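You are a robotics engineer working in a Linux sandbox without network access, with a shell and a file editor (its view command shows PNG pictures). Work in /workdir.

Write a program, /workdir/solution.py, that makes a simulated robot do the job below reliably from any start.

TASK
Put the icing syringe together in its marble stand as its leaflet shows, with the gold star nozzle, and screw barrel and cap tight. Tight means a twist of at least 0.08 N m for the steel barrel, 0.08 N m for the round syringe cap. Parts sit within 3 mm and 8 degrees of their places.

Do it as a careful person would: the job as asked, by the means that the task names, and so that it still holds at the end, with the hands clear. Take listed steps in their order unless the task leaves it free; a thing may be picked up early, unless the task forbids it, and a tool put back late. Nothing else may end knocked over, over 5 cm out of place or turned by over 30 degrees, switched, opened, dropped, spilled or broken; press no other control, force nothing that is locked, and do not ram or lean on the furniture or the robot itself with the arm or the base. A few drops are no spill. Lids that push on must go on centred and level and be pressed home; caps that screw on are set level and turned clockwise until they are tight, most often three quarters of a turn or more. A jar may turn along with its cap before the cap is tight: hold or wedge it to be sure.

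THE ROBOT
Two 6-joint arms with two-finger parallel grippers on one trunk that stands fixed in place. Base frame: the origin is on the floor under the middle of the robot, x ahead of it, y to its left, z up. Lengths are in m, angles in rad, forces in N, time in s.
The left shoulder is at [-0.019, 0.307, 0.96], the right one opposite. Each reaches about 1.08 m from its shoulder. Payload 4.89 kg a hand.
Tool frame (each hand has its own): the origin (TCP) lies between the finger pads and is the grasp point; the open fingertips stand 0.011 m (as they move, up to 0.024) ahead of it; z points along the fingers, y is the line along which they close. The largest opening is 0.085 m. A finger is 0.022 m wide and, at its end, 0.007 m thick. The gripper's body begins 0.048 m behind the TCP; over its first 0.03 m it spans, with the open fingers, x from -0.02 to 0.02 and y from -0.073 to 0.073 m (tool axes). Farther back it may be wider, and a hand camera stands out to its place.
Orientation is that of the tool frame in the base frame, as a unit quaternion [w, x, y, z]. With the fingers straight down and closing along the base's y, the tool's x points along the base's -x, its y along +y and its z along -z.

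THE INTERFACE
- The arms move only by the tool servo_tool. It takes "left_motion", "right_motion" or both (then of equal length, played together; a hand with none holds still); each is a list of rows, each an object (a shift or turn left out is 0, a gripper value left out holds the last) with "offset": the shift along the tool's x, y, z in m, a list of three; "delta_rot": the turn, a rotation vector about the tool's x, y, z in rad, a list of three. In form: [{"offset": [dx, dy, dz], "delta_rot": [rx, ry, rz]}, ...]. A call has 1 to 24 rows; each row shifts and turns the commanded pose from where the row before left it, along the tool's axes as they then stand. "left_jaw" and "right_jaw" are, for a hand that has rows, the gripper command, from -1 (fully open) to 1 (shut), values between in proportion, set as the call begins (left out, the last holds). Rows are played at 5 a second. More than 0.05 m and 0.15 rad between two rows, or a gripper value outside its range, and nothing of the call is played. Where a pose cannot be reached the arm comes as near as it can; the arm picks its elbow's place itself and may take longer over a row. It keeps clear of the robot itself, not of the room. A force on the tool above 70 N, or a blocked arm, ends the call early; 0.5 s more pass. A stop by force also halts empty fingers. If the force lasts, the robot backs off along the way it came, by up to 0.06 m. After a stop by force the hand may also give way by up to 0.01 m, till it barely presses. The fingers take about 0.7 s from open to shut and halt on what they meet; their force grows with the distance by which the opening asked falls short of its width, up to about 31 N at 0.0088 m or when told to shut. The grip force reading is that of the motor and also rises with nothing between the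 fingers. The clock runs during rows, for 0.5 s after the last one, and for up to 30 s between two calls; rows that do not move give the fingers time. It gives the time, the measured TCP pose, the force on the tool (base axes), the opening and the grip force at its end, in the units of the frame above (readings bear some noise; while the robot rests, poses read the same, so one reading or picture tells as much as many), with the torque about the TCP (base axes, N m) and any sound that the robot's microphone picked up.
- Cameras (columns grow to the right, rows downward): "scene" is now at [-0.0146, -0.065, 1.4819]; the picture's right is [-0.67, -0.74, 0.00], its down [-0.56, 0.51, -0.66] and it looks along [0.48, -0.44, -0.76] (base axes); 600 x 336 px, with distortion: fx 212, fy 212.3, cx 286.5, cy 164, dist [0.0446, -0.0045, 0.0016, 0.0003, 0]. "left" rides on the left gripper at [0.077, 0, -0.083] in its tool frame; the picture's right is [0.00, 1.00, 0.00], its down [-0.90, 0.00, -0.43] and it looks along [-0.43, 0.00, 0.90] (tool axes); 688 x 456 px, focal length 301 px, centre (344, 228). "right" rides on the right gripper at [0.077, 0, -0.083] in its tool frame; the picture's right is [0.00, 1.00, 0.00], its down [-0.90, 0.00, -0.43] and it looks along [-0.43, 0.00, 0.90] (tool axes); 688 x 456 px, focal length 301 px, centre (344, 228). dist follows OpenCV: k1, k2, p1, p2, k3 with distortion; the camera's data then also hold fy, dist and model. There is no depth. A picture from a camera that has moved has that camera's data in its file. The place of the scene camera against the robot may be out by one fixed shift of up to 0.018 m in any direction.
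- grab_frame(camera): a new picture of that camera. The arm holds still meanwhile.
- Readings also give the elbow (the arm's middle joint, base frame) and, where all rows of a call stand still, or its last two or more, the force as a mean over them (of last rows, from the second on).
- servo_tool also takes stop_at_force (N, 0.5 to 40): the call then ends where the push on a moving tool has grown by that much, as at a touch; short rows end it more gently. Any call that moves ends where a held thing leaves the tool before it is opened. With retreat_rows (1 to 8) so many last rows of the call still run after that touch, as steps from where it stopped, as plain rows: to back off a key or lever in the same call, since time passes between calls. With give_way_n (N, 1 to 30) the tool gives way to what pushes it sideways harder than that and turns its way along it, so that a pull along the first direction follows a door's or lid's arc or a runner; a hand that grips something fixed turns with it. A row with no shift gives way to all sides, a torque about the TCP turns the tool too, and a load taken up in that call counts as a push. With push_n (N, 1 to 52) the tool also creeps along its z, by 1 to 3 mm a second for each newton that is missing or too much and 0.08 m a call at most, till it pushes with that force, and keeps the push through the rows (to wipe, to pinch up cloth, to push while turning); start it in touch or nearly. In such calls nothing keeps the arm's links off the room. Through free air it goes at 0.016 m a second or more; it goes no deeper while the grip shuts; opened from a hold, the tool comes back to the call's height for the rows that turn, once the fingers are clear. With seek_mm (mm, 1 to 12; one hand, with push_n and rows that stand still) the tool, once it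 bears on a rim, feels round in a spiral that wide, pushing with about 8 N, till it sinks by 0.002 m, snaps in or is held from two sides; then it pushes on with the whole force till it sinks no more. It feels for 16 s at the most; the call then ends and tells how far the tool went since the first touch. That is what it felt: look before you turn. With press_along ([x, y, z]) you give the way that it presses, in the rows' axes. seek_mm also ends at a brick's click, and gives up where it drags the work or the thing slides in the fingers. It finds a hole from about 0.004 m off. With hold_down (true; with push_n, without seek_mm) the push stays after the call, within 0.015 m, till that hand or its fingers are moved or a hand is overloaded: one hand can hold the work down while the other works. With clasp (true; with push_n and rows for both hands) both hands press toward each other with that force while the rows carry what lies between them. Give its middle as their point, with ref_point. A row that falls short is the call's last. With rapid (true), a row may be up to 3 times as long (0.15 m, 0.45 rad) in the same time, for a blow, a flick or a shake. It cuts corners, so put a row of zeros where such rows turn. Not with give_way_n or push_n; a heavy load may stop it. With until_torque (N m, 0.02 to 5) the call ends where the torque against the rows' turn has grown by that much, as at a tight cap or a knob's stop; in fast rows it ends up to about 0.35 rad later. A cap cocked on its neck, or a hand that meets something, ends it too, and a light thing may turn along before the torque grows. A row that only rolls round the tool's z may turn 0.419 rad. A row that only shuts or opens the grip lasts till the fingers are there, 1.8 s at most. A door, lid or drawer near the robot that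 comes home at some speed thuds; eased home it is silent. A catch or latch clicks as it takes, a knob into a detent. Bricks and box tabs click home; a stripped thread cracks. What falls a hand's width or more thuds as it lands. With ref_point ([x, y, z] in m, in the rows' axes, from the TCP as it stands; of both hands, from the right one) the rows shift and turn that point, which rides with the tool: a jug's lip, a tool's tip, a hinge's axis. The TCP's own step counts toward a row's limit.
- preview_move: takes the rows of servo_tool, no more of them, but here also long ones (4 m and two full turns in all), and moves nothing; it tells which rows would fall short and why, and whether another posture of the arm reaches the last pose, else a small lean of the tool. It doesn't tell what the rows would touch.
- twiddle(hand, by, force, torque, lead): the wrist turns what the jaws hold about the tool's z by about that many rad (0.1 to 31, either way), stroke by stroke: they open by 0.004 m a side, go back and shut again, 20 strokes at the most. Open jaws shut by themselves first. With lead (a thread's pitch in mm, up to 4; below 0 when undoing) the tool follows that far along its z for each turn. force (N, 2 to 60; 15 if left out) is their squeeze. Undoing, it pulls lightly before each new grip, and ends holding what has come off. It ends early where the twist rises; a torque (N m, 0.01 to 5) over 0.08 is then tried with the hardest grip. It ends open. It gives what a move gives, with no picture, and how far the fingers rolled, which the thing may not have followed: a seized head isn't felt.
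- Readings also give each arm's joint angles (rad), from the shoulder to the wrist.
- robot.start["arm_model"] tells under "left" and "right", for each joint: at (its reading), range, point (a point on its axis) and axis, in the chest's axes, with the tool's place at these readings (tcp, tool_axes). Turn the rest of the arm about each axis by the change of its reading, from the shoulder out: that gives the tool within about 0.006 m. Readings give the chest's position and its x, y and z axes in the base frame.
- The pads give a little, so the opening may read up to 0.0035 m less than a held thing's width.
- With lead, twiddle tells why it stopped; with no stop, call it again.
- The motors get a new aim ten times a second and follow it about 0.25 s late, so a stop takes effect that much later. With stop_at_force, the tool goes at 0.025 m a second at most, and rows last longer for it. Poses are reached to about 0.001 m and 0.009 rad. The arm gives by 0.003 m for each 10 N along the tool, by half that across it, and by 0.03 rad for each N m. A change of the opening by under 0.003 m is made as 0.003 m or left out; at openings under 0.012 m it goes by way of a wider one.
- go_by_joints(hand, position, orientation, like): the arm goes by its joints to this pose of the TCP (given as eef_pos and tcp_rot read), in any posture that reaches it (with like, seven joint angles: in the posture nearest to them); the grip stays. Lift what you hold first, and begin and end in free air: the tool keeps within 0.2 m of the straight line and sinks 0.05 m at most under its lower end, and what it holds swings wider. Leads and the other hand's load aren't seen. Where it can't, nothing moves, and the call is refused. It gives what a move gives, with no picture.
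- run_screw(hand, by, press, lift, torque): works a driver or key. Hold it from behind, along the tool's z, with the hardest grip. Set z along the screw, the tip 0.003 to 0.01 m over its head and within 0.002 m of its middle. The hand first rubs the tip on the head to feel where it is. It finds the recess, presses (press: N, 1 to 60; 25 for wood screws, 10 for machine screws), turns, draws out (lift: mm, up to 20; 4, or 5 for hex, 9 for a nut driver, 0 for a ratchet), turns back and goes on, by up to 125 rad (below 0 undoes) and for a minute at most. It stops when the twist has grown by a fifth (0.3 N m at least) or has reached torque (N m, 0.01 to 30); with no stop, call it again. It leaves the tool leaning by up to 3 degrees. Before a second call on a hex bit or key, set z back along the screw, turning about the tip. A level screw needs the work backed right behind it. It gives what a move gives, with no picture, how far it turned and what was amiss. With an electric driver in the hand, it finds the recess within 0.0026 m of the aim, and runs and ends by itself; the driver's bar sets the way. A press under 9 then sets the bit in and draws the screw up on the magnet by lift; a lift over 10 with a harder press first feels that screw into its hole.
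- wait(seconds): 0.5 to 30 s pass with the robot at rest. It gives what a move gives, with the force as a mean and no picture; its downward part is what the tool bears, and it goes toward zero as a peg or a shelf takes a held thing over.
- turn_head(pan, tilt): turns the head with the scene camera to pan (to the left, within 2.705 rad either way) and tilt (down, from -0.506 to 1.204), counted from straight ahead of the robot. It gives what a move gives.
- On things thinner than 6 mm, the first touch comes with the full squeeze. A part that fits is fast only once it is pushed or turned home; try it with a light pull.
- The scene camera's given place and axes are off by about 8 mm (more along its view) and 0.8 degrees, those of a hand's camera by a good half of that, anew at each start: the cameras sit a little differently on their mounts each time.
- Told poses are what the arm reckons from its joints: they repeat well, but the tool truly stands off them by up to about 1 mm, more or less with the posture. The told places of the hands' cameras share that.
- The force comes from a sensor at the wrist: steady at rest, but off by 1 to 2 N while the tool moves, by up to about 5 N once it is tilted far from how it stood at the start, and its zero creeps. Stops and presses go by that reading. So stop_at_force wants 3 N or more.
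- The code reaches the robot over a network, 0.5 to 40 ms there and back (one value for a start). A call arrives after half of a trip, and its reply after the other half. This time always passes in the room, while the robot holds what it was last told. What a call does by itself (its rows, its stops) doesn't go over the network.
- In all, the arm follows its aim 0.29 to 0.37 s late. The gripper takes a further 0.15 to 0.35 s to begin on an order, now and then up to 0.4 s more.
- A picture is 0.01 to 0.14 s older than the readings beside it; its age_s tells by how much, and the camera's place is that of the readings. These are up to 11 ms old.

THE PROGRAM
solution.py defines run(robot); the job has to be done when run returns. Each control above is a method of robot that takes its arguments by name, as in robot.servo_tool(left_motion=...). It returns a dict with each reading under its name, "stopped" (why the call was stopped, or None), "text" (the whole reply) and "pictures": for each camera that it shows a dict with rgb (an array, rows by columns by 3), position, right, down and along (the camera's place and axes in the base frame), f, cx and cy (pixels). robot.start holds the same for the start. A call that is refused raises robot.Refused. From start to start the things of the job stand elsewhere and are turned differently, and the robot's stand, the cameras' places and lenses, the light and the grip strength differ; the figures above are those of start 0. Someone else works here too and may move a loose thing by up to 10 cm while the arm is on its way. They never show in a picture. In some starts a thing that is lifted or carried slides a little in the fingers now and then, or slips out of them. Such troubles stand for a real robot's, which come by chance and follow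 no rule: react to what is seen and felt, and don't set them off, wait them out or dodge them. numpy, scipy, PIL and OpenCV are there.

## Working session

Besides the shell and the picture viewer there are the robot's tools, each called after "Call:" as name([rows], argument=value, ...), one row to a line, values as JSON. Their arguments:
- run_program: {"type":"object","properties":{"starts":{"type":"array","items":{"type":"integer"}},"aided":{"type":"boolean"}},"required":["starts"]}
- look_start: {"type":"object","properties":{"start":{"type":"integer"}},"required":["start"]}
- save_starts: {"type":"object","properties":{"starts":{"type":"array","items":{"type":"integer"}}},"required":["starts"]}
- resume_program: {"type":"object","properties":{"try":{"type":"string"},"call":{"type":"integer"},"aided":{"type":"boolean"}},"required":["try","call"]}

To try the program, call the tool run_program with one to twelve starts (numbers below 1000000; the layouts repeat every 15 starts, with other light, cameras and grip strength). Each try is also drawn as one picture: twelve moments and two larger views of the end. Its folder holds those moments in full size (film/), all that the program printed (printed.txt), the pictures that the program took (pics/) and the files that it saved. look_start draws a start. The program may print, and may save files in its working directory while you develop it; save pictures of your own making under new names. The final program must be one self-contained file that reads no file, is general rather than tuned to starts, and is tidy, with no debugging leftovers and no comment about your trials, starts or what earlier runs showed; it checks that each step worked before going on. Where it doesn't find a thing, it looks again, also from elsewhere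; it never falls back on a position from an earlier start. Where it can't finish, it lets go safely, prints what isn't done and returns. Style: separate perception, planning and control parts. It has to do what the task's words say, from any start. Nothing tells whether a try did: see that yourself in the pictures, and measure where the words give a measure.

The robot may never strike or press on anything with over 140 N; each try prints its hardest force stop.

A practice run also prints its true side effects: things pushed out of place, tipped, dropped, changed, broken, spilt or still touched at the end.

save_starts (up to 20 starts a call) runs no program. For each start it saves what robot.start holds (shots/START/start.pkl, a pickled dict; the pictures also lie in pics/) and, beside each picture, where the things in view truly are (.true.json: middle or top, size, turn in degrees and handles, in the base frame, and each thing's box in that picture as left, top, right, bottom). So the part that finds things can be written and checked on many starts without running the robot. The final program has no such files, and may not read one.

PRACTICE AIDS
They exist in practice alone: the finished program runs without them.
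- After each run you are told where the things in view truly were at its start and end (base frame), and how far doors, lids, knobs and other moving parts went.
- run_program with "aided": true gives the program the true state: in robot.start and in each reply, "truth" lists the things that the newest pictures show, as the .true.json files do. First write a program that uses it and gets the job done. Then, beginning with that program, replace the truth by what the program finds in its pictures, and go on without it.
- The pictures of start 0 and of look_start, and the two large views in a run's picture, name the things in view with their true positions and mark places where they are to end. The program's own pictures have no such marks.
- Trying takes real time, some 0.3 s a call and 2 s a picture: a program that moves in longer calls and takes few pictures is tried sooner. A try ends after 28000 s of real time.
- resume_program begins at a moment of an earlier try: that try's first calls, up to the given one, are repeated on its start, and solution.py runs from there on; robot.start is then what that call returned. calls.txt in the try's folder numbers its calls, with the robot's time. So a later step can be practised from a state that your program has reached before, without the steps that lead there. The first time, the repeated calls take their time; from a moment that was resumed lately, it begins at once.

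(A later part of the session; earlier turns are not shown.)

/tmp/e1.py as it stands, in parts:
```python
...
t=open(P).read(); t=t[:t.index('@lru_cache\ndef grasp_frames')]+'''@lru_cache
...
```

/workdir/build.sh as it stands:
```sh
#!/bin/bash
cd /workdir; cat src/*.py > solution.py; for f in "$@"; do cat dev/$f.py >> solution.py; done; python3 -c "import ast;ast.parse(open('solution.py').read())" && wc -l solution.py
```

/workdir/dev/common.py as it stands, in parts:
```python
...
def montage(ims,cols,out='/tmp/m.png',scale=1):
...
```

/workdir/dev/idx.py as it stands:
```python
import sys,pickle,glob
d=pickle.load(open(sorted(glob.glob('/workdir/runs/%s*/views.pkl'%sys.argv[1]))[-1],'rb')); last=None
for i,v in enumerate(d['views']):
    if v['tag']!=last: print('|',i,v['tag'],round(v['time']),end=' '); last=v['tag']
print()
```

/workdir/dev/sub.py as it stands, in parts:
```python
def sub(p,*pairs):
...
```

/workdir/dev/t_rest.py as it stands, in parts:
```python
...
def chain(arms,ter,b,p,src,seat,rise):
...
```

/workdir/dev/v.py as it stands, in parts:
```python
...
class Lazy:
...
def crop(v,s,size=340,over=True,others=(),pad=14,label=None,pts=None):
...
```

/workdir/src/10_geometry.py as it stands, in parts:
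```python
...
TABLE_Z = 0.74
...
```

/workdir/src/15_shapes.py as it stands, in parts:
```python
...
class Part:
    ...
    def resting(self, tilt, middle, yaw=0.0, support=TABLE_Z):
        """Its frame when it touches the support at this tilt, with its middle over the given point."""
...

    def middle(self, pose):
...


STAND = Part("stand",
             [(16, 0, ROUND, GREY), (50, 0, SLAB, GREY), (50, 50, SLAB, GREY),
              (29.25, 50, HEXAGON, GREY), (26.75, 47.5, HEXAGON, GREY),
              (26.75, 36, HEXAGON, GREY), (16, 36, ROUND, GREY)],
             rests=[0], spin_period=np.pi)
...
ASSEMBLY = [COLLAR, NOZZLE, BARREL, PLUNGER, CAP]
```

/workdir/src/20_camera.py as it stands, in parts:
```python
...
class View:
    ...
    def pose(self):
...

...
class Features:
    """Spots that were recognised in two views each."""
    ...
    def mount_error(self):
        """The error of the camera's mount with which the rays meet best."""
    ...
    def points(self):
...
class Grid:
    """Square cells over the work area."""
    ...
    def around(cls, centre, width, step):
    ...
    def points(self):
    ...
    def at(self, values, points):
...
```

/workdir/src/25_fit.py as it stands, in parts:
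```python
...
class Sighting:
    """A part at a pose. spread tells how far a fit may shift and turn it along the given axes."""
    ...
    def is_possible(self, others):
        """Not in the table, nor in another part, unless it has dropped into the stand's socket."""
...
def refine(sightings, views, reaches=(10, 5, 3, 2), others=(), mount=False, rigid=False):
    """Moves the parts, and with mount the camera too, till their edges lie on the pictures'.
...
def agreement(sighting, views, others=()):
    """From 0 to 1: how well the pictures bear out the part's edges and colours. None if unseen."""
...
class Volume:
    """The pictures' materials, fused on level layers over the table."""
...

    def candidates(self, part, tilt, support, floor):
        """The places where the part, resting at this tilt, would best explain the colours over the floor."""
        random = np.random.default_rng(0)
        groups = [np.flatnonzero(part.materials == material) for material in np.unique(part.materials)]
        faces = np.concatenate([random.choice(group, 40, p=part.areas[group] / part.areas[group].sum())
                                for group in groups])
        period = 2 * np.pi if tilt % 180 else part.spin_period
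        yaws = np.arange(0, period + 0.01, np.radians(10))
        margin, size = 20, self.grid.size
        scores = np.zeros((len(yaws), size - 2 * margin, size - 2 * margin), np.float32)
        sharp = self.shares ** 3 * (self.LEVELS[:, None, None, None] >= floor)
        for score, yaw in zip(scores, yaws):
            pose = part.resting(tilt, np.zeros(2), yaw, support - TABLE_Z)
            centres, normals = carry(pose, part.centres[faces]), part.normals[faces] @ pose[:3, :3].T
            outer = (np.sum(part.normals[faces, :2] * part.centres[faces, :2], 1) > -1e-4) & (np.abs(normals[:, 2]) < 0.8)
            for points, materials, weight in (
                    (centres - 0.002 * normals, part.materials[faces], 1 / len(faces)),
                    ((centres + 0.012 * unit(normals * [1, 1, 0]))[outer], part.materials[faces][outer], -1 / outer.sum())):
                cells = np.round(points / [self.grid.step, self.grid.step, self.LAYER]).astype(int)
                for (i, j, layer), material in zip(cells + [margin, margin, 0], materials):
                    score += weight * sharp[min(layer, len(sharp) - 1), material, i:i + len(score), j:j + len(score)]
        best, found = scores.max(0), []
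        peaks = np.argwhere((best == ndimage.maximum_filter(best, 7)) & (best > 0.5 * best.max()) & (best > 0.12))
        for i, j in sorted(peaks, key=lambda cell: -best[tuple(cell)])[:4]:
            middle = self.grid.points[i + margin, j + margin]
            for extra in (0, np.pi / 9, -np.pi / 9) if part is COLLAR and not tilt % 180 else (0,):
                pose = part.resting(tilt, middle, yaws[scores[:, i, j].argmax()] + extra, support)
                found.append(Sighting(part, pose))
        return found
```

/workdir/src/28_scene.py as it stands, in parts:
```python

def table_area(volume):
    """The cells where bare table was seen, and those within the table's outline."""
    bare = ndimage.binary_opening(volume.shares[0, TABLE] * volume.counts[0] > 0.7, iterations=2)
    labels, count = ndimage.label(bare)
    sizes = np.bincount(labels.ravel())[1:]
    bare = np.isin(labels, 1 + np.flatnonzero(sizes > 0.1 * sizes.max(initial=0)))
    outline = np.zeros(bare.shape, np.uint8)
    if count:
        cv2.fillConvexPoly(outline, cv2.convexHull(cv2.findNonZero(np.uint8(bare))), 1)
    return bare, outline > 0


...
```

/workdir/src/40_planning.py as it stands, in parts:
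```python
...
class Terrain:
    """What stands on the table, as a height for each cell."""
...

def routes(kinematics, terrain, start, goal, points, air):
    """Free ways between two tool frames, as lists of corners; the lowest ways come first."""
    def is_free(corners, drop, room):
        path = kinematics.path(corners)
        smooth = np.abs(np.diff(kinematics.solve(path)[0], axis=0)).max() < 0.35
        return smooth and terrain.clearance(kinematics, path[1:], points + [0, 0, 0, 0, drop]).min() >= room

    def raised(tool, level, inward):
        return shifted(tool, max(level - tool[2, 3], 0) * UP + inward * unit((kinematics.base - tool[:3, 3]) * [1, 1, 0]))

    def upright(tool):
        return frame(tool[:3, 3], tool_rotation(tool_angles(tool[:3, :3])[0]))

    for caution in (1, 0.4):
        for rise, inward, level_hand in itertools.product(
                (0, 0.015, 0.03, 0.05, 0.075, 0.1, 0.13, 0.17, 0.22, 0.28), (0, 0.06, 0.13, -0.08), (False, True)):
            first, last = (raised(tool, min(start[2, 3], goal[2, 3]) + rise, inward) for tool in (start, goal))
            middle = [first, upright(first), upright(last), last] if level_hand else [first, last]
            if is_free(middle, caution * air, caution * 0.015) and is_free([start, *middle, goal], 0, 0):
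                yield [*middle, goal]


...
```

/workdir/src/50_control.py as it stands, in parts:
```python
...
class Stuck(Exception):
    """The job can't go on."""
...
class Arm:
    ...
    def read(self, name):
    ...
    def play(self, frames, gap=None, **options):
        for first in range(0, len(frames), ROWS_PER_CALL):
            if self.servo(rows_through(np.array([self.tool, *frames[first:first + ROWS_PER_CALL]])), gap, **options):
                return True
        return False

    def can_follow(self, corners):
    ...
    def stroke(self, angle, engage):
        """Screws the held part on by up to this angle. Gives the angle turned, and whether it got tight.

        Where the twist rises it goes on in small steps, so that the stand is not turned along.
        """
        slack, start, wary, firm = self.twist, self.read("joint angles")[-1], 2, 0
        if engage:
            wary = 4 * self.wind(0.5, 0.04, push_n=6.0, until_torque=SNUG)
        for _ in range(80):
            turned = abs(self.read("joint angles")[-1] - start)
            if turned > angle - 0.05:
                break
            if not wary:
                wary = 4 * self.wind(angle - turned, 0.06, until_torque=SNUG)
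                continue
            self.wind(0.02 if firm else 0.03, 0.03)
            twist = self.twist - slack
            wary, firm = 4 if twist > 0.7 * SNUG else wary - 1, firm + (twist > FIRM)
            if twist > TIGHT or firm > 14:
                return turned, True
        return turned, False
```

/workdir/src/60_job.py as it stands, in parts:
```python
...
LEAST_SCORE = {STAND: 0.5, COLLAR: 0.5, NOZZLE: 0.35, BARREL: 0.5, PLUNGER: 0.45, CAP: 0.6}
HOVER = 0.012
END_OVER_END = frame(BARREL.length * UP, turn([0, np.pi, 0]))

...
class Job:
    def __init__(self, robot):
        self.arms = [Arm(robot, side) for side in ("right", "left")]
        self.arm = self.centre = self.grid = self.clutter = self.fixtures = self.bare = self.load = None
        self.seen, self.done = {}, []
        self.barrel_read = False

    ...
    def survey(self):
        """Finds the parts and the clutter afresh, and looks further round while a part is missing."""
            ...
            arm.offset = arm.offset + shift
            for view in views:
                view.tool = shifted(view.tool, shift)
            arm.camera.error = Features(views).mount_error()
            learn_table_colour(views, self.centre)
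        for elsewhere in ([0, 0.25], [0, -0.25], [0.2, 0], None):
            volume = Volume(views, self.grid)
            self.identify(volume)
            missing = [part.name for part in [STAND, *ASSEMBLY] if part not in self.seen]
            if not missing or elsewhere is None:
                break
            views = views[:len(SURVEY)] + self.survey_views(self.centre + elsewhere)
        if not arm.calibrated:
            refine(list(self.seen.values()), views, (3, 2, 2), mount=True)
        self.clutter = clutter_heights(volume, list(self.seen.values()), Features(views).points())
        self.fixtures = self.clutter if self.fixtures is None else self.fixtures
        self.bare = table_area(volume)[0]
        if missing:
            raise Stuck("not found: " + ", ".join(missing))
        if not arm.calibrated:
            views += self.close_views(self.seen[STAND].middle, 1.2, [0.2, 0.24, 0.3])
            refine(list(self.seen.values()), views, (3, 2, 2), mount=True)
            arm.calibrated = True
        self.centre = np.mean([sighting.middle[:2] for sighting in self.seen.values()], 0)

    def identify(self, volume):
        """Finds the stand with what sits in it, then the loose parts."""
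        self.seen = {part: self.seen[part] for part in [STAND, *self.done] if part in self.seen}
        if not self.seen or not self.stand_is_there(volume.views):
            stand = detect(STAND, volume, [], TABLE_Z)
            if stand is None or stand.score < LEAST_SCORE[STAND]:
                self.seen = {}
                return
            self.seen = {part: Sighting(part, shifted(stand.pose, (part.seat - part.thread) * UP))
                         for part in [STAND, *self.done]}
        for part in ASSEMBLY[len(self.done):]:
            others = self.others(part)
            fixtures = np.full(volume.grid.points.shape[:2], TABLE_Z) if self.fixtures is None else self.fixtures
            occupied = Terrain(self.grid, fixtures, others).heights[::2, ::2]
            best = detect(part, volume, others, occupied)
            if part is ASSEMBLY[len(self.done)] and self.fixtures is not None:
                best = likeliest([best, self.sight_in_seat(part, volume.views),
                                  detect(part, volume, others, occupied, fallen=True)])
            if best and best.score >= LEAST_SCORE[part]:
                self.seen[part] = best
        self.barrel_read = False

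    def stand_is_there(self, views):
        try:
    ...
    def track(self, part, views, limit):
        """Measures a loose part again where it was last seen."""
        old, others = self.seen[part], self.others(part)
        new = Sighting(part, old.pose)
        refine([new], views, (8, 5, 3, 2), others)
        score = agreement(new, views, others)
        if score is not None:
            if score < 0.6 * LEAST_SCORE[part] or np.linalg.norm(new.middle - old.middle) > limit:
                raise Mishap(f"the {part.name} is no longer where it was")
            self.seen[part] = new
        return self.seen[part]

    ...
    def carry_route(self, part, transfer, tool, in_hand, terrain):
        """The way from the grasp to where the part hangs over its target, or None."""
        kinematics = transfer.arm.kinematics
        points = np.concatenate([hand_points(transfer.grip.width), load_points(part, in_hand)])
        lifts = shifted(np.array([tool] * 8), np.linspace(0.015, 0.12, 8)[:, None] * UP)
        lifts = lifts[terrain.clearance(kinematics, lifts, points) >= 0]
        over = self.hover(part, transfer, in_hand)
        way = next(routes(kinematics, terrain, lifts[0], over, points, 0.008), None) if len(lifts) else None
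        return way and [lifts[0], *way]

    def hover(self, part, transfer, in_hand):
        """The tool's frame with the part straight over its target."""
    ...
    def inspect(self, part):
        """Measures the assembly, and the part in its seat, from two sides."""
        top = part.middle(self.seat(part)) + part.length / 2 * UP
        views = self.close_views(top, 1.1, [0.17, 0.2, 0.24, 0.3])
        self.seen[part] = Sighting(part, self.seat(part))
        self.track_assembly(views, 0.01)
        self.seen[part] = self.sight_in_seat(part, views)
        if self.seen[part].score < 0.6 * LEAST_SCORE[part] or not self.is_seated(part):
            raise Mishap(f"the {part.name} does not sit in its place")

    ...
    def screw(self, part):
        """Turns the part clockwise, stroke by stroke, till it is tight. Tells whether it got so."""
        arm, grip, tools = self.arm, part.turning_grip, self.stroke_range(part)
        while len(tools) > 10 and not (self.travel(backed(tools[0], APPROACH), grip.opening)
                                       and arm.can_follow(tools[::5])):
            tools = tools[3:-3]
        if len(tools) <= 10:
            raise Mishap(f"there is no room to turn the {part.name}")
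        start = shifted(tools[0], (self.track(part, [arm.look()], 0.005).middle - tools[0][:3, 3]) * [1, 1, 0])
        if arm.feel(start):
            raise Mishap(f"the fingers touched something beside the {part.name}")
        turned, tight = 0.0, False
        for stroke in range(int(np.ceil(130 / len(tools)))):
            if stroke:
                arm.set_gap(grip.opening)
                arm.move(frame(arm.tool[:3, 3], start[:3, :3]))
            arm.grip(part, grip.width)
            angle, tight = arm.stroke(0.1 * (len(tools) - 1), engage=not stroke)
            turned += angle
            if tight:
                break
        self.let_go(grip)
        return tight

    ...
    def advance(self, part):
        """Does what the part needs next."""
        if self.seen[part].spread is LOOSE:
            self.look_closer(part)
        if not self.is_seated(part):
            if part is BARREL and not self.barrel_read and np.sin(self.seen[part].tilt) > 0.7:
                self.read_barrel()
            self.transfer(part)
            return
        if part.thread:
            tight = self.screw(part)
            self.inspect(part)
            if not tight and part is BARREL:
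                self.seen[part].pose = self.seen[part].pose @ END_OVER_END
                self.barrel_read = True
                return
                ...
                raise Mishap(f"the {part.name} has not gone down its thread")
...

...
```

```bash
cd /workdir && cat dev/debug.py dev/stress.py dev/lg.sh dev/sub.py; ls runs | tail -20
```

```text
# ---- development wrapper (not in the final file) ----
import pickle as _pk, time as _tm, traceback as _tb
_NAMES={'marble syringe stand':STAND,'six-sided collar':COLLAR,'star nozzle':NOZZLE,'steel barrel':BARREL,'plunger':PLUNGER,'round syringe cap':CAP}
_LOG=[]; _T={}; _VIEWS=[]; _S={'t':0,'tag':''}
def _l(*a): _LOG.append('%6.1f '%_S['t']+' '.join(str(np.round(x,1).tolist()) if isinstance(x,np.ndarray) else ('%.2f'%x if isinstance(x,float) else str(x)) for x in a))
def _err(s): return (s.middle-_T[s.part]['centre'])*1000 if s.part in _T else ''
class _R:
    def __init__(s,r): s.r=r; s.start=r.start; s.Refused=r.Refused
    def __getattr__(s,n):
        def f(**k):
            g=getattr(s.r,n)(**k)
            for t in g.get('truth') or []:
                if t['name'] in _NAMES: _T[_NAMES[t['name']]]=t
            _S['t']=g.get('time',_S['t'])
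            if n=='preview_move' and 'every row is in reach' not in g['text']: _S['pv']=1; _l('PREVIEW',_S['tag'],g['text'][g['text'].find('('):][:90].replace('\n',' '))
            return g
        return f
def _wrap(cls,name,after):
    old=getattr(cls,name)
    def new(self,*a,**k):
        tag=_S['tag']
        if cls is Job and name not in('track','travel','track_assembly'): _S['tag']=name+' '+(a[0].name if a and isinstance(a[0],Part) else '')
        try: r=old(self,*a,**k)
        except Mishap as m:
            if not hasattr(m,'l'): m.l=1; _l('MISHAP in',_S['tag'],m,*[x for p in ASSEMBLY[len(_S['job'].done):][:1] if p in _T for x in('TRUE',_T[p]['centre'],_T[p]['tilt'])])
            raise
        finally: _S['tag']=tag
        after(self,r,*a,**k); return r
    setattr(cls,name,new)
def _servo(s,r,rows,gap=None,**k):
    if k: _l('  servo',len(rows),'+'.join(q[:5] for q in k),'stop' if r else '','tcp',s.tool[:3,3]*1000,'F',s.read('wrist_force'),'tw %.3f'%s.twist,'q6 %.2f'%s.read('joint angles')[-1],'g %.1f'%(s.gap*1000),str(s.reply['stopped'])[30:90] if 'seek_mm' in k else '')
    elif s.holding and len(rows)==1: _l('  step tw %.3f'%s.twist,'q6 %.2f'%s.read('joint angles')[-1],'F',s.read('wrist_force'))
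_wrap(Arm,'servo',_servo)
_wrap(Arm,'grip',lambda s,r,p,w:_l('grip',p.name,'g %.1f'%(s.gap*1000),'F',s.read('wrist_force'),'tw %.3f'%s.twist))
_wrap(Arm,'look',lambda s,v:_VIEWS.append(dict(tag=_S['tag'],pic=dict(v.picture),tool=v.tool,gap=v.gap,side=s.side,error=s.camera.error.copy(),colour=s.camera.table_colour,time=_S['t'],truth=list(_T.values()),seen={p.name:q.pose.copy() for p,q in _S['job'].seen.items()})))
_wrap(Job,'find_work',lambda s,r:_l('centre',s.centre*1000,s.arm.side))
_wrap(Job,'identify',lambda s,r,v:_l('identify',len(v.views),*[x for q in s.seen.values() for x in('|',q.part.name[-3:],float(q.score),'t%d'%np.degrees(q.tilt)+'L'*(q.spread is LOOSE),_err(q),'T%s'%_T.get(q.part,{}).get('tilt')) if q.score]))
_wrap(Job,'survey',lambda s,r:_l('survey cam',s.arm.camera.error*1000,'stand',_err(s.seen[STAND]),'cpu',_tm.process_time()))
_wrap(Job,'track',lambda s,r,p,v,*a:_l('track',p.name,_S['tag'][:8],agreement(r,v,s.others(p)),_err(r),'at',r.middle[:2]*1000))
_wrap(Job,'track_assembly',lambda s,r,v,lim,held=():_l('assembly',_S['tag'][:12],*[x for p in [STAND,*s.done] for x in('|',p.name[-3:],agreement(s.seen[p],v,[q for q in s.others(p) if q.part not in [h.part for h in held]]+list(held)),_err(s.seen[p]))]))
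_wrap(Job,'sight_in_seat',lambda s,r,p,v:_l('inseat',p.name,len(v),float(r.score),'off',(r.middle-p.middle(s.seat(p)))*1000,'tilt',float(np.degrees(r.tilt)),'err',_err(r),_T.get(p,{}).get('tilt')))
_wrap(Job,'sight_in_hand',lambda s,r,p,ih,sl,v:_l('inhand',p.name,float(r.score),'d',(r.middle-p.middle(ih))*1000,'rot',np.degrees(Rotation.from_matrix(r.pose[:3,:3]@ih[:3,:3].T).as_rotvec()),'true',(carry(invert(v.tool),np.array([_T[p]['centre']]))[0]-p.middle(ih))*1000 if p in _T else ''))
_wrap(Job,'begin_transfer',lambda s,t,p:t and _l('TRANSFER',p.name,t.arm.side,'g%d'%p.grips.index(t.grip),'final' if t.final else 'to t%d'%round(np.degrees(np.arccos(t.target[2,2]))),np.degrees(tool_angles(t.take[:3,:3])),np.degrees(tool_angles(t.leave[:3,:3]))))
_wrap(Job,'lower',lambda s,r,p,t,ih,**k:_l('lower',r,'foot-target',((s.arm.tool@ih)[:3,3]-(s.aim(p,t,ih)@ih)[:3,3])*1000,'F',s.arm.read('wrist_force')))
_wrap(Job,'read_barrel',lambda s,r:_l('barrel dir',float(s.seen[BARREL].pose[:3,2]@heading(np.radians(_T[BARREL]['yaw']))) if BARREL in _T else ''))
_wrap(Job,'travel',lambda s,r,*a:r or _l('no way'))
_wrap(Job,'shove',lambda s,r,p:_l('SHOVED',p.name))
_wrap(Job,'look_closer',lambda s,r,p:_l('closer',p.name,float(s.seen[p].score),'t%d'%np.degrees(s.seen[p].tilt),_err(s.seen[p]),_T[p]['tilt']))
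for _n in('screw','pick','transfer','inspect','back_off','advance'): _wrap(Job,_n,lambda s,r,*a,_n=_n:_n=='screw' and _l('SCREWED',r))
_mc=rim_gleam
def rim_gleam(*a):
    r=_mc(*a); _l('gleam end',a[1],r and float(r)); return r
_init=Job.__init__
def _i(s,r): _init(s,r); _S['job']=s
Job.__init__=_i
_run=run
def run(robot):
    try: _run(_R(robot))
    except Exception: print(_tb.format_exc()[-900:])
    _l('END cpu',_tm.process_time(),len(_VIEWS),'pictures')
    open('log.txt','w').write('\n'.join(_LOG)+'\n'); _pk.dump(dict(views=_VIEWS,start=dict(robot.start)),open('views.pkl','wb'))

# ---- forced drops (development only) ----
_rng=None; _dropped=set(); _deliver=Job.deliver
def _dl(self,transfer):
    global _rng
    arm,part=self.arm,self.load.part
    if _rng is None: _rng=np.random.default_rng(int(abs(arm.robot.start['pictures']['right']['rgb'].sum()))%100000)
    if part not in _dropped and transfer.final:
        _dropped.add(part)
        way=self.carry_route(part,transfer,arm.tool,self.load.in_hand,self.terrain(part))
        if way and _rng.random()<_PDROP:
            path=arm.kinematics.path([arm.tool,*way]); u=_rng.uniform(.25,1); k=max(int(u*(len(path)-1)),2)
            arm.play(path[1:k+1][::-1][::2][::-1]); arm.set_gap(min(arm.gap+.02,.085)); arm.robot.wait(seconds=1.)
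            _l('FORCED DROP',part.name,'u %.2f'%u,arm.tool[:3,3]*1000)
            raise Mishap('forced drop of the '+part.name)
    return _deliver(self,transfer)
Job.deliver=_dl
_PDROP=.7
#!/bin/bash
# brief log of runs matching $1
for d in /workdir/runs/$1*/; do echo "== $d"; grep -E "${2:-MISHAP|SCREWED|END|no way|barrel dir|lower False}" $d/log.txt | sed "s/{'stand.*//" | cut -c1-${3:-170}; done
def sub(p,*pairs):
    p='/workdir/'+p; s=open(p).read()
    for a,b in pairs:
        assert s.count(a)==1,(p,a,s.count(a))
        s=s.replace(a,b)
    open(p,'w').write(s)
def between(p,a,b,new):
    p='/workdir/'+p; s=open(p).read(); i=s.index(a); j=s.index(b,i) if b else len(s)
    open(p,'w').write(s[:i]+new+s[j:])
015_start34
015_start36
016_start32
016_start34
016_start37
016_start38
016_start39
016_start40
016_start41
016_start42
016_start43
016_start44
017_start43
018_start43
019_start45
019_start46
019_start47
019_start48
019_start49
019_start50
```

```bash
cd /workdir && cat > /tmp/e.py <<'EOF'
exec(open('dev/sub.py').read())
sub('src/40_planning.py',
("def routes(kinematics, terrain, start, goal, points, air):\n    \"\"\"Free ways between two tool frames, as lists of corners; the lowest ways come first.\"\"\"",
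 "def routes(kinematics, terrain, start, goal, points, air, is_wanted=lambda corners: True):\n    \"\"\"Free ways between two tool frames, as lists of corners; the lowest ways come first.\"\"\""),
("            if is_free(middle, caution * air, caution * 0.015) and is_free([start, *middle, goal], 0, 0):\n",
 "            whole = [start, *middle, goal]\n            if is_wanted(whole) and is_free(middle, caution * air, caution * 0.015) and is_free(whole, 0, 0):\n"),
("                yield [*middle, goal]\n","                yield whole[1:]\n"))
sub('src/60_job.py',
("        self.bare = table_area(volume)[0]\n",
 "        self.bare, outline = table_area(volume)\n        self.inland = self.grid.step * ndimage.distance_transform_edt(outline)\n"),
("        self.arm = self.centre = self.grid = self.clutter = self.fixtures = self.bare = self.load = None\n",
 "        self.arm = self.load = self.centre = self.grid = None\n        self.clutter = self.fixtures = self.bare = self.inland = None\n"),
("""        \"\"\"The way from the grasp to where the part hangs over its target, or None.\"\"\"
""","""        \"\"\"The way from the grasp to where the part hangs over its target, or None.\"\"\"
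        def keeps_over_table(corners):
            inland = self.grid.at(self.inland, part.middle(np.array(corners) @ in_hand))
            return inland.min() > min(inland[0], inland[-1], 0.15) - 0.015

"""),
("""        over = self.hover(part, transfer, in_hand)
        way = next(routes(kinematics, terrain, lifts[0], over, points, 0.008), None) if len(lifts) else None
        return way and [lifts[0], *way]
""","""        if not len(lifts):
            return None
        ask = (kinematics, terrain, lifts[0], self.hover(part, transfer, in_hand), points, 0.008)
        way = next(itertools.chain(routes(*ask, keeps_over_table), routes(*ask)), None)
        return way and [lifts[0], *way]
"""))
EOF
python3 /tmp/e.py && ./build.sh debug stress; grep -E "FORCED|TRANSFER" runs/019_start4[589]/log.txt | cut -c1-160
```

```text
1892 solution.py
runs/019_start45/log.txt:  63.0 TRANSFER collar right g0 final [50.5, -0.0, -0.0] [-5.4, 0.0, 0.0]
runs/019_start45/log.txt:  74.6 FORCED DROP collar u 0.47 [576.0, -413.3, 839.8]
runs/019_start45/log.txt: 126.7 TRANSFER collar right g0 final [-61.4, -0.0, 0.0] [-5.4, 0.0, 0.0]
runs/019_start45/log.txt: 160.9 TRANSFER star nozzle right g0 final [1.0, -0.0, 0.0] [-4.3, 0.0, 0.0]
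runs/019_start48/log.txt:  63.2 TRANSFER collar right g0 final [-10.8, -0.0, -0.0] [25.6, -0.0, 0.0]
runs/019_start48/log.txt:  97.5 TRANSFER star nozzle right g0 final [2.9, -0.0, 0.0] [-4.7, 0.0, 0.0]
runs/019_start48/log.txt: 110.4 FORCED DROP star nozzle u 0.90 [623.8, -512.2, 866.8]
runs/019_start48/log.txt: 162.7 TRANSFER star nozzle right g3 to t105 [-142.6, -0.0, -45.0] [45.0, 0.0, 30.0]
runs/019_start48/log.txt: 230.3 TRANSFER star nozzle right g0 final [49.1, 0.0, -41.0] [10.3, 0.0, 30.0]
runs/019_start48/log.txt: 285.1 TRANSFER barrel right g3 final [-59.6, 15.0, -15.0] [-34.9, 0.0, 75.0]
runs/019_start48/log.txt: 302.1 FORCED DROP barrel u 0.98 [618.5, -506.4, 874.6]
runs/019_start48/log.txt: 376.4 TRANSFER barrel right g0 final [-69.1, -0.0, 15.0] [-79.8, 0.0, -75.0]
runs/019_start48/log.txt: 514.6 TRANSFER plunger right g0 final [1.5, -0.0, 0.0] [-4.8, 0.0, 0.0]
runs/019_start48/log.txt: 528.8 FORCED DROP plunger u 0.92 [606.6, -510.4, 1036.8]
runs/019_start49/log.txt:  54.3 TRANSFER collar right g0 final [34.0, -0.0, 0.0] [24.1, 0.0, 0.0]
runs/019_start49/log.txt:  66.9 FORCED DROP collar u 0.79 [756.6, 10.3, 839.2]
runs/019_start49/log.txt: 135.4 TRANSFER collar right g0 final [26.6, -0.5, -0.2] [24.1, 0.0, 0.0]
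runs/019_start49/log.txt: 171.3 TRANSFER star nozzle right g0 final [-2.4, -0.0, 15.0] [-5.9, 0.0, 15.0]
runs/019_start49/log.txt: 225.0 TRANSFER barrel right g0 final [106.6, 0.0, -30.0] [-20.9, 0.0, 60.0]
runs/019_start49/log.txt: 238.6 FORCED DROP barrel u 0.35 [506.9, -95.3, 807.2]
```

```bash
cd /workdir && grep -E "identify [0-9]" runs/019_start4[67]/log.txt | cut -c16-330 | sed 's/\[[^]]*\]//g'; for n in collar "star nozzle" barrel plunger cap; do echo "$n: $(grep -hE "track $n " runs/016*/log.txt runs/019*/log.txt | grep -oE " [01]\.[0-9]{2} \[" | tr -d '[' | sort -n | head -8 | tr -d '\n')"; done
```

```text
6/log.txt:  30.5 identify 8
6/log.txt:  59.0 identify 16 | lar 0.90 t0  T0 | zle 0.58 t0  T0 | rel 0.68 t89  T90 | ger 0.78 t0  T0 | cap 0.94 t0  T0
6/log.txt: 141.4 identify 8 | lar 0.93 t0  T0 | zle 0.60 t0  T0 | rel 0.73 t89  T90 | ger 0.79 t0  T0 | cap 0.96 t0  T0
6/log.txt: 284.0 identify 8 | rel 0.71 t89  T90 | ger 0.78 t0  T0 | cap 0.94 t0  T0
6/log.txt: 339.8 identify 8 | rel 0.66 t90  T90 | ger 0.78 t0  T0 | cap 0.96 t0  T0
6/log.txt: 558.9 identify 8 | ger 0.72 t95  T95 | cap 0.95 t0  T0
7/log.txt:  29.8 identify 8 | lar 0.89 t0  T0 | zle 0.65 t0  T0 | rel 0.74 t90  T90 | ger 0.76 t0  T0 | cap 0.96 t0  T0
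7/log.txt:  91.8 identify 8 | lar 0.89 t0  T0 | zle 0.60 t0  T0 | ger 0.77 t0  T0 | cap 0.95 t0  T0
7/log.txt: 126.1 identify 15 | lar 0.90 t0  T0 | zle 0.57 t0  T0 | rel 0.71 t89  T90 | ger 0.76 t0  T0 | cap 0.94 t0  T0
7/log.txt: 193.9 identify 8 | lar 0.82 t0L  T0 | zle 0.61 t0  T0 | ger 0.77 t0  T0 | cap 0.96 t0  T0
7/log.txt: 228.6 identify 15 | lar 0.83 t0L  T0 | zle 0.58 t0  T0 | ger 0.77 t0  T0 | cap 0.95 t0  T0
7/log.txt: 269.7 identify 15 | lar 0.81 t0L  T0 | zle 0.66 t0  T0 | rel 0.69 t90  T90 | ger 0.76 t0  T0 | cap 0.95 t0  T0
7/log.txt: 429.2 identify 8 | rel 0.70 t90  T90 | ger 0.74 t0  T0 | cap 0.95 t0  T0
7/log.txt: 659.5 identify 8 | ger 0.74 t95  T95 | cap 0.95 t0  T0
7/log.txt: 796.9 identify 8 | cap 0.95 t0  T0
collar:  0.62  0.67  0.68  0.69  0.69  0.70  0.71  0.71 
star nozzle:  0.28  0.45  0.52  0.54  0.57  0.58  0.62  0.62 
barrel:  0.33  0.36  0.50  0.52  0.54  0.56  0.56  0.57 
plunger:  0.56  0.60  0.60  0.61  0.65  0.67  0.67  0.71 
cap:  0.78  0.84  0.85  0.85  0.85  0.85  0.87  0.87 
```

```bash
cd /workdir && cat > /tmp/e.py <<'EOF'
exec(open('dev/sub.py').read())
sub('src/60_job.py',
("""            missing = [part.name for part in [STAND, *ASSEMBLY] if part not in self.seen]
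""","""            missing = [part for part in [STAND, *ASSEMBLY] if part not in self.seen]
"""),
("""        self.fixtures = self.clutter if self.fixtures is None else self.fixtures
""","""        if self.fixtures is None and not missing:
            self.fixtures = self.clutter
"""),
("""        if missing:
            raise Stuck("not found: " + ", ".join(missing))
""","""        if missing and missing[0] in [STAND, *ASSEMBLY[:len(self.done) + 1]]:
            raise Stuck(f"the {missing[0].name} can't be found")
"""),
("""        self.seen = {part: self.seen[part] for part in [STAND, *self.done] if part in self.seen}
""","""        earlier = self.seen
        self.seen = {part: earlier[part] for part in [STAND, *self.done] if part in earlier}
"""),
("""                self.seen[part] = best
        self.barrel_read""","""                self.seen[part] = best
            elif part in earlier and part is not ASSEMBLY[len(self.done)]:
                self.seen[part] = earlier[part]  # Still to be kept clear of; it is measured before it is taken.
        self.barrel_read"""),
("""        \"\"\"Does what the part needs next.\"\"\"
""","""        \"\"\"Does what the part needs next.\"\"\"
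        if part not in self.seen:
            self.survey()
"""),
("if score < 0.6 * LEAST_SCORE[part] or np.linalg","if score < LEAST_KNOWN_SCORE or np.linalg"),
("if self.seen[part].score < 0.6 * LEAST_SCORE[part] or","if self.seen[part].score < 0.6 * LEAST_SCORE[part] or"),
("HOVER = 0.012\n","LEAST_KNOWN_SCORE = 0.3\nHOVER = 0.012\n"),
("""        turned, tight = 0.0, False
""","""        tight = False
"""),
("""            angle, tight = arm.stroke(0.1 * (len(tools) - 1), engage=not stroke)
            turned += angle
            if tight:
""","""            if tight := arm.stroke(0.1 * (len(tools) - 1), engage=not stroke):
"""))
sub('src/50_control.py',
("Gives the angle turned, and whether it got tight.","Tells whether it got tight."),
("                return turned, True\n        return turned, False\n","                return True\n        return False\n"))
EOF
python3 /tmp/e.py && ./build.sh debug stress; cat dev/t_id.py; sed -n 1,40p dev/t_rest.py
```

```text
1897 solution.py
# true score and best false score per part, on the first survey of each run
__name__='x'
exec(open('dev/v.py').read())
for f in sorted(sum([glob.glob('runs/%s*/views.pkl'%a) for a in sys.argv[1:]],[])):
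    L=Lazy(f,final=True); I=[i for i,v in enumerate(L.raw) if v['tag']=='survey ' and v['gap']>.08][:8]; I=[i for i in I if i<I[0]+8]
    V=[L[i] for i in I]; T=V[-1].truth; 
    if len(T)<6: print(f,'truth lacks',len(T)); 
    grid=Grid.around(np.mean([t['centre'] for t in T.values()],0),1.3,.005); vol=Volume(V,grid); O=[]; out=[]
    for p in [STAND]+ASSEMBLY:
        if p not in T: continue
        occ=Terrain(grid,np.full((260,260),TABLE_Z),O).heights[::2,::2]; floor=np.where(table_area(vol)[1],occ,np.inf); good=[];bad=[0]
        for tilt in p.rests:
            for s in vol.candidates(p,tilt,TABLE_Z,floor):
                refine([s],V,others=O)
                if s.is_possible(O):
                    s.score=agreement(s,V,O) or 0
                    ok=np.linalg.norm(s.middle-T[p]['centre'])<.006 and abs(tilt-T[p]['tilt'])<20
                    good.append(s) if ok else bad.append(s.score)
        b=likeliest(good); out.append('%s %.2f/%.2f'%(p.name[-3:],b.score if b else 0,max(bad)))
        if b: O.append(b)
    print(f[5:-10],len(V),' '.join(out),flush=True)
import sys
_a=sys.argv[1:]; __name__='x'
exec(open('/workdir/dev/v.py').read())
from types import SimpleNamespace as NS
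def scene(run):
    f='/tmp/scene_%s.pkl'%run
    if not os.path.exists(f):
        L=Lazy(run); idx=[i for i,v in enumerate(L.raw) if v['tag'].startswith('survey')][:8]; idx=[i for i in idx if L.raw[i]['tool'][2,3]>1.0]
        V=[L[i] for i in idx]; k=next(i for i,v in enumerate(L.raw) if v['tag'].startswith('pick')); S=L[k].seen
        grid=Grid.around(np.mean([s.middle[:2] for s in S.values()],0),1.3,.005); vol=Volume(V,grid)
        pickle.dump(((grid.corner,grid.step,grid.size),clutter_heights(vol,list(S.values()),Features(V).points()),table_area(vol)[0],{p.name:s.pose for p,s in S.items()},L.d['start']),open(f,'wb'))
    g,H,bare,S,start=pickle.load(open(f,'rb')); P={p.name:p for p in NAMES.values()}
    return Grid(*g),H,bare,{P[n]:Sighting(P[n],q) for n,q in S.items()},[NS(kinematics=Kinematics(start,a),side=a) for a in('right','left')]
def chain(arms,ter,b,p,src,seat,rise):
    out=[]
    for step in range(4):
        t=next((t for ar in (arms[:1],arms) for t in transfers(ar,ter,b,p,src,seat,rise)),None)
        if t is None: return '/'.join(out+['NONE'])
        a=lambda T:'%d'%np.degrees(tool_angles(T[:3,:3])[2]).round()
        out.append(t.arm.side[0].upper()*(t.arm.side=='left')+a(t.take)+'>'+a(t.leave)+'g%d'%p.grips.index(t.grip)); src=t.target
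        if t.topples: tl=int(round(np.degrees(np.arccos(src[2,2])))); out[-1]+='T%d'%tl; src=p.resting(p.topples[tl],p.middle(src),np.arctan2(src[1,2],src[0,2])+np.pi/2)
        if t.final: return '/'.join(out)
    return 'LOOP'
def freepose(ter,b,p,tilt,m,lo=.015,hi=1):
    room=open_table(ter,b)
    for k in range(100000):
        q=p.resting(tilt,m[:2]+rs.uniform(-1,1,2)*(.07+k*1e-4),rs.uniform(0,6.3))
        if lo<ter.grid.at(room,carry(q,p.centres)).min()<hi: return q
rs=np.random.default_rng(1)
if _a and _a[0]!='-':
  rs=np.random.default_rng(1)
  for run in _a:
    grid,H,bare,S,arms=scene(run); print(run)
    for p in ASSEMBLY:
        ter=Terrain(grid,H,[s for q,s in S.items() if q is not p]); seat=S[STAND].pose@frame(p.seat*UP); b=grid.at(bare,ter.grid.points)
        rise=max(s.pose[2,3]+q.length for q,s in S.items() if q is STAND or q in ASSEMBLY[:ASSEMBLY.index(p)])+.012-seat[2,3]; t0=time.time()
        print('  ',p.name[-6:],*['| t%d: '%tilt+' '.join(chain(arms,ter,b,p,freepose(ter,b,p,tilt,S[p].middle),seat,rise) for _ in range(1+(tilt%180>0))) for tilt in (p.rests[1:] if p is not BARREL else [0,180])],'%.0fs'%(time.time()-t0),flush=True)
        S[p]=Sighting(p,shifted(seat,-p.thread*UP))
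def scene_at(run,first,n=8):
    L=Lazy(run); V=L[first:first+n]; S=L[first+n].seen; k=next(i for i,v in enumerate(L.raw) if v['tag'].startswith('pick'))
```

```bash
cd /workdir && cat dev/v.py | head -50; python3 dev/idx.py 019_start47 | cut -c1-900 | head -20
```

```text
# viewer: python3 dev/v.py RUN i j k ... [-o] (overlay of beliefs) [-c cols] [-s scale]
import sys
exec(open('/workdir/dev/common.py').read())
def loadrun(r):
    f=r if r.endswith('.pkl') else sorted(glob.glob('/workdir/runs/%s*/views.pkl'%r))[-1]
    d=pickle.load(open(f,'rb')); V=[]
    col={v['side']:v['colour'] for v in d['views'] if v['colour'] is not None}
    return d,col
class Lazy:
    def __init__(s,r,final=False):
        s.d,s.col=loadrun(r); s.c={}; s.raw=s.d['views']; s.final=final
    def __len__(s): return len(s.raw)
    def __getitem__(s,i):
        if isinstance(i,slice): return [s[j] for j in range(len(s))[i]]
        if i not in s.c:
            v=s.raw[i]; err=v['error']
            if s.final or not err.any(): err=[w for w in s.raw if w['side']==v['side']][-1]['error']
            V=View(v['pic'],Camera(err.copy(),s.col.get(v['side'])),v['tool'],v['gap']); V.tag=v['tag']; V.time=v['time']
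            V.truth={NAMES[t['name']]:t for t in v['truth']}; P={p.name:p for p in NAMES.values()}
            V.seen={P[n]:Sighting(P[n],q) for n,q in v['seen'].items()}; s.c[i]=V
        return s.c[i]
def draw(v,sightings=(),gamma=.75,label=None):
    im=np.uint8(255*(v.rgb/255)**gamma).copy()
    for s in sightings:
        e=find_edges(s,v,2,sightings)
        if e is not None:
            for p,o in zip(v.pixels(e[0]),e[5]): cv2.circle(im,tuple(np.int32(p*16)),16,(0,0,255) if o else (0,255,255),-1,cv2.LINE_AA,4)
    if label: cv2.putText(im,label,(4,18),0,.6,(255,255,0),2)
    return im
def crop(v,s,size=340,over=True,others=(),pad=14,label=None,pts=None):
    P=v.project(carry(s.pose,s.part.centres) if pts is None else pts); c=(P.max(0)+P.min(0))/2; z=size/((P.max(0)-P.min(0)).max()+pad)
    A=np.array([[z,0,size/2-z*c[0]],[0,z,size/2-z*c[1]]]); im=cv2.warpAffine(np.uint8(255*(v.rgb/255)**.7),A,(size,size),flags=cv2.INTER_CUBIC)
    e=find_edges(s,v,2,others) if over else None
    if e is not None:
        for p,o in zip((v.pixels(e[0])-c)*z+size/2,e[5]): cv2.circle(im,tuple(np.int32(p*16)),14,(0,0,255) if o else (0,255,255),-1,cv2.LINE_AA,4)
    if label: cv2.putText(im,label,(4,16),0,.5,(255,255,0),1,cv2.LINE_AA)
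    return im
if __name__=='__main__':
    a=sys.argv[1:]; opt=lambda k,d:(lambda i:(a.pop(i),a.pop(i))[1])(a.index(k)) if k in a else d
    cols=int(opt('-c',2)); sc=float(opt('-s',1)); over='-o' in a; a=[x for x in a if x!='-o']
    L=Lazy(a[0]); montage([draw(L[int(i)],list(L[int(i)].seen.values()) if over else (),label=i+' '+L[int(i)].tag) for i in a[1:]],cols,scale=sc)
| 0 find_work  6 | 1 survey  12 | 11 pick collar 55 | 12 survey  74 | 27 pick collar 149 | 30 survey  176 | 52 look_closer collar 290 | 55 pick collar 306 | 58 transfer collar 315 | 59 inspect collar 328 | 61 pick star nozzle 341 | 64 transfer star nozzle 352 | 65 inspect star nozzle 366 | 67 read_barrel  380 | 68 pick barrel 389 | 71 survey  411 | 79 read_barrel  459 | 81 pick barrel 473 | 84 transfer barrel 487 | 85 inspect barrel 503 | 87 screw barrel 523 | 88 inspect barrel 608 | 90 pick plunger 621 | 93 survey  641 | 101 pick plunger 684 | 104 transfer plunger 695 | 105 pick plunger 704 | 108 transfer plunger 718 | 109 inspect plunger 739 | 111 pick cap 753 | 114 survey  778 | 122 pick cap 813 | 125 transfer cap 824 | 126 inspect cap 842 | 128 screw cap 861 | 129 inspect cap 956 
```

```bash
cd /workdir && cat > dev/t_miss.py <<'EOF'
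import sys; A=sys.argv[1:]; __name__='x'
exec(open('dev/v.py').read())
L=Lazy(A[0]); i=int(A[1]); V=L[i:i+8]; T=V[-1].truth; p={q.name.split()[-1]:q for q in [STAND]+ASSEMBLY}[A[2]]
for v in V: v.camera=V[0].camera
if len(A)>3:
    V[0].camera.error=Features(V).mount_error(); print('mount',V[0].camera.error.round(4),'final',L.raw[-1]['error'].round(4))
c=np.mean([t['centre'] for t in T.values()],0); grid=Grid.around(c,1.3,.005); vol=Volume(V,grid)
O=[s for q,s in V[0].seen.items() if q is not p and (p is not STAND)]
occ=Terrain(grid,np.full((260,260),TABLE_Z),O).heights[::2,::2]; floor=np.where(table_area(vol)[1],occ,np.inf)
print('truth',T[p]['centre'],T[p]['tilt'],T[p]['yaw'])
for tilt in p.rests:
    for s in vol.candidates(p,tilt,TABLE_Z,floor):
        m=s.middle; refine([s],V,others=O); print(tilt,((m-T[p]['centre'])*1000).round(),((s.middle-T[p]['centre'])*1000).round(),'yaw',np.degrees(np.arctan2(s.pose[1,2 if tilt else 0],s.pose[0,2 if tilt else 0])).round(),s.is_possible(O),agreement(s,V,O))
s=Sighting(p,p.resting(T[p]['tilt'],np.array(T[p]['centre']),np.radians(T[p]['yaw'])+(np.pi/2 if T[p]['tilt'] else 0)))
montage([crop(v,s,250,pad=60) for v in V],4)
EOF
python3 dev/t_miss.py 019_start47 12 barrel; cp /tmp/m.png /tmp/m1.png; python3 dev/t_miss.py 019_start46 1 stand m
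```

```text
truth [0.85, -0.077, 0.762] 90 37.0
0 [ 21. 533.  30.] [ 14. 530.  31.] yaw 14.0 True 0.18951619220540994
0 [231. 333.  30.] [232. 334.  31.] yaw 4.0 True 0.19595551313417556
0 [-123.  414.   30.] [-126.  411.   31.] yaw 3.0 True 0.3200162081568523
0 [127. 144.  30.] [123. 138.  31.] yaw 24.0 True 0.36451923227091904
90 [-33. 304.  -0.] [-38. 307.  -0.] yaw 132.0 True 0.43647033956219994
90 [ 56. 203.  -0.] [ 57. 202.  -0.] yaw 132.0 True 0.39233473533799346
90 [ -8. 274.  -0.] [ -7. 273.  -0.] yaw 132.0 True 0.4572149185534994
90 [ 366. -152.   -0.] [ 407. -153.   -0.] yaw 171.0 True 0.43240952365039775
mount [ 0.0003 -0.0005  0.0003  0.0007 -0.0038 -0.0023] final [ 0.0007 -0.0002  0.0001  0.0023 -0.0045 -0.0016]
truth [0.865, -0.088, 0.765] 0 -70.0
0 [4. 4. 0.] [0. 0. 0.] yaw 111.0 True 0.8452109215441763
0 [369. 104.   0.] [354. 103.  -0.] yaw 111.0 True 0.4434436607053034
0 [369.  64.   0.] [374.  65.   0.] yaw 69.0 True 0.26109064821534966
0 [-36. 224.   0.] [-36. 228.  -0.] yaw 172.0 True 0.27219823080536076
```

View /tmp/m1.png

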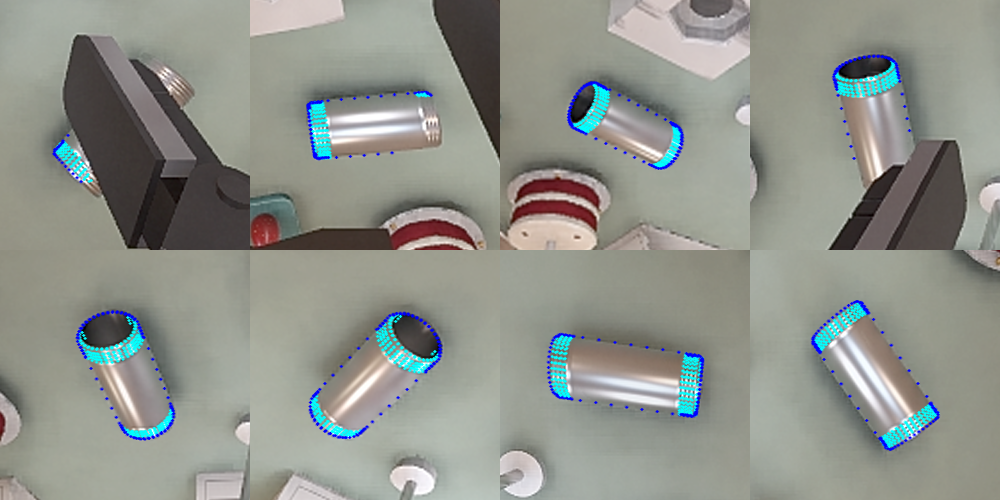

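```bash
cd /workdir && cat > dev/t_rank.py <<'EOF'
import sys; A=sys.argv[1:]; __name__='x'
exec(open('dev/v.py').read())
import inspect,textwrap,re
src=open('src/28_scene.py').read(); i=src.index('    def candidates'); j=src.index('def table_area')
code=textwrap.dedent(src[i:j]); code=code[:code.index('    best, found')]+'    return scores.max(0),margin\n'
exec(code); Volume.smap=candidates
for f in sorted(sum([glob.glob('runs/%s*/views.pkl'%a) for a in A],[])):
    L=Lazy(f,final=True); I=[i for i,v in enumerate(L.raw) if v['tag']=='survey ' and v['gap']>.08][:8]; I=[i for i in I if i<I[0]+8]
    V=[L[i] for i in I]; T=V[-1].truth
    grid=Grid.around(np.mean([t['centre'] for t in T.values()],0),1.3,.005); vol=Volume(V,grid); O=[]; out=[]
    for p in [STAND]+ASSEMBLY:
        if p not in T: continue
        occ=Terrain(grid,np.full((260,260),TABLE_Z),O).heights[::2,::2]; floor=np.where(table_area(vol)[1],occ,np.inf)
        tilt=min(p.rests,key=lambda t:abs(t-T[p]['tilt'])); b,m=vol.smap(p,tilt,TABLE_Z,floor)
        pk=np.argwhere((b==ndimage.maximum_filter(b,7))&(b>0.02)); pk=pk[np.argsort(-b[tuple(pk.T)])]
        d=np.linalg.norm(grid.points[tuple((pk+m).T)]-T[p]['centre'][:2],axis=1); r=np.flatnonzero(d<.02)
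        out.append('%s #%d %.2f/%.2f'%(p.name[-3:],r[0],b[tuple(pk[r[0]])],b.max()) if len(r) else p.name[-3:]+' NONE')
        O.append(Sighting(p,p.resting(tilt,np.array(T[p]['centre']),np.radians(T[p]['yaw'])+(np.pi/2 if tilt else 0))))
    print(f[5:-10],len(V),' | '.join(out),flush=True)
EOF
python3 dev/t_rank.py 016 019 015
```

```text
Traceback (most recent call last):
  File "/workdir/dev/t_rank.py", line 4, in <module>
    src=open('src/28_scene.py').read(); i=src.index('    def candidates'); j=src.index('def table_area')
                                          ~~~~~~~~~^^^^^^^^^^^^^^^^^^^^^^
ValueError: substring not found
```

```bash
cd /workdir && grep -n "def candidates" src/*.py; sed -i "s#open('src/28_scene.py').read()#open('solution.py').read()#" dev/t_rank.py; python3 dev/t_rank.py 016 019 015
```

```text
src/25_fit.py:208:    def candidates(self, part, tilt, support, floor):
015_start30 8 and #0 0.68/0.68 | lar #0 0.59/0.59 | zle #0 0.57/0.57 | rel #0 0.53/0.53 | ger #0 0.46/0.46 | cap #0 0.56/0.56
015_start31 8 and #0 0.54/0.54 | lar #0 0.61/0.61 | zle #0 0.57/0.57 | rel #0 0.48/0.48 | ger #0 0.47/0.47 | cap #0 0.58/0.58
015_start32 8 and #0 0.65/0.65 | lar #0 0.60/0.60 | zle #0 0.61/0.61 | rel #0 0.43/0.43 | ger #0 0.41/0.41 | cap #0 0.56/0.56
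015_start33 8 and #0 0.64/0.64 | lar #0 0.58/0.58 | zle #0 0.59/0.59 | rel #0 0.49/0.49 | ger #0 0.47/0.47 | cap #0 0.57/0.57
015_start34 8 and #0 0.64/0.64 | lar #0 0.60/0.60 | zle #0 0.53/0.53 | rel #0 0.50/0.50 | ger #0 0.44/0.44 | cap #0 0.54/0.54
015_start36 8 and #0 0.55/0.55 | lar #0 0.62/0.62 | zle #0 0.63/0.63 | rel #0 0.46/0.46 | ger #0 0.44/0.44 | cap #0 0.56/0.56
016_start32 8 and #0 0.65/0.65 | lar #0 0.60/0.60 | zle #0 0.60/0.60 | rel #0 0.44/0.44 | ger #0 0.41/0.41 | cap #0 0.56/0.56
016_start34 8 and #0 0.62/0.62 | lar #0 0.60/0.60 | zle #0 0.53/0.53 | rel #0 0.50/0.50 | ger #0 0.43/0.43 | cap #0 0.54/0.54
016_start37 8 and #0 0.62/0.62 | lar #0 0.61/0.61 | zle #0 0.59/0.59 | rel #0 0.45/0.45 | ger #0 0.44/0.44 | cap #0 0.57/0.57
016_start38 8 and #0 0.67/0.67 | lar #0 0.56/0.56 | zle #0 0.63/0.63 | rel #0 0.51/0.51 | ger #0 0.35/0.35 | cap #0 0.54/0.54
016_start39 8 and #0 0.55/0.55 | lar #0 0.60/0.60 | zle #0 0.49/0.49 | rel #0 0.53/0.53 | ger #0 0.47/0.47 | cap #0 0.58/0.58
016_start40 8 and #0 0.66/0.66 | lar #0 0.62/0.62 | zle #0 0.46/0.46 | rel #0 0.47/0.47 | ger #0 0.47/0.47 | cap #0 0.54/0.54
016_start41 8 and #0 0.66/0.66 | lar #0 0.61/0.61 | zle #0 0.49/0.49 | rel #0 0.48/0.48 | ger #0 0.52/0.52 | cap #0 0.54/0.54
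016_start42 8 and #0 0.62/0.62 | lar #0 0.60/0.60 | zle #0 0.56/0.56 | rel #0 0.46/0.46 | ger #0 0.45/0.45 | cap #0 0.57/0.57
016_start43 8 and #0 0.56/0.56 | lar #0 0.58/0.58 | zle #0 0.57/0.57 | rel #0 0.47/0.47 | ger #0 0.44/0.44 | cap #0 0.57/0.57
016_start44 8 and #0 0.59/0.59 | lar #0 0.57/0.57 | zle #0 0.48/0.48 | rel #0 0.43/0.43 | ger #0 0.50/0.50 | cap #0 0.58/0.58
019_start45 8 and #0 0.64/0.64 | lar #0 0.54/0.54 | zle #0 0.58/0.58 | rel #0 0.41/0.41 | ger #0 0.46/0.46 | cap #0 0.53/0.53
019_start46 8 and #0 0.44/0.44 | lar #0 0.62/0.62 | zle #0 0.59/0.59 | rel #0 0.46/0.46 | ger #0 0.47/0.47 | cap #0 0.56/0.56
019_start47 8 and #0 0.66/0.66 | lar #0 0.57/0.57 | zle #0 0.62/0.62 | rel #2 0.34/0.39 | ger #0 0.41/0.41 | cap #0 0.55/0.55
019_start48 8 and #0 0.62/0.62 | lar #0 0.61/0.61 | zle #0 0.61/0.61 | rel #0 0.47/0.47 | ger #0 0.41/0.41 | cap #0 0.58/0.58
019_start49 8 and #0 0.63/0.63 | lar #0 0.61/0.61 | zle #0 0.52/0.52 | rel #0 0.52/0.52 | ger #0 0.48/0.48 | cap #0 0.54/0.54
019_start50 8 and #0 0.67/0.67 | lar #0 0.55/0.55 | zle #0 0.59/0.59 | rel #0 0.46/0.46 | ger #0 0.41/0.41 | cap #0 0.58/0.58
```

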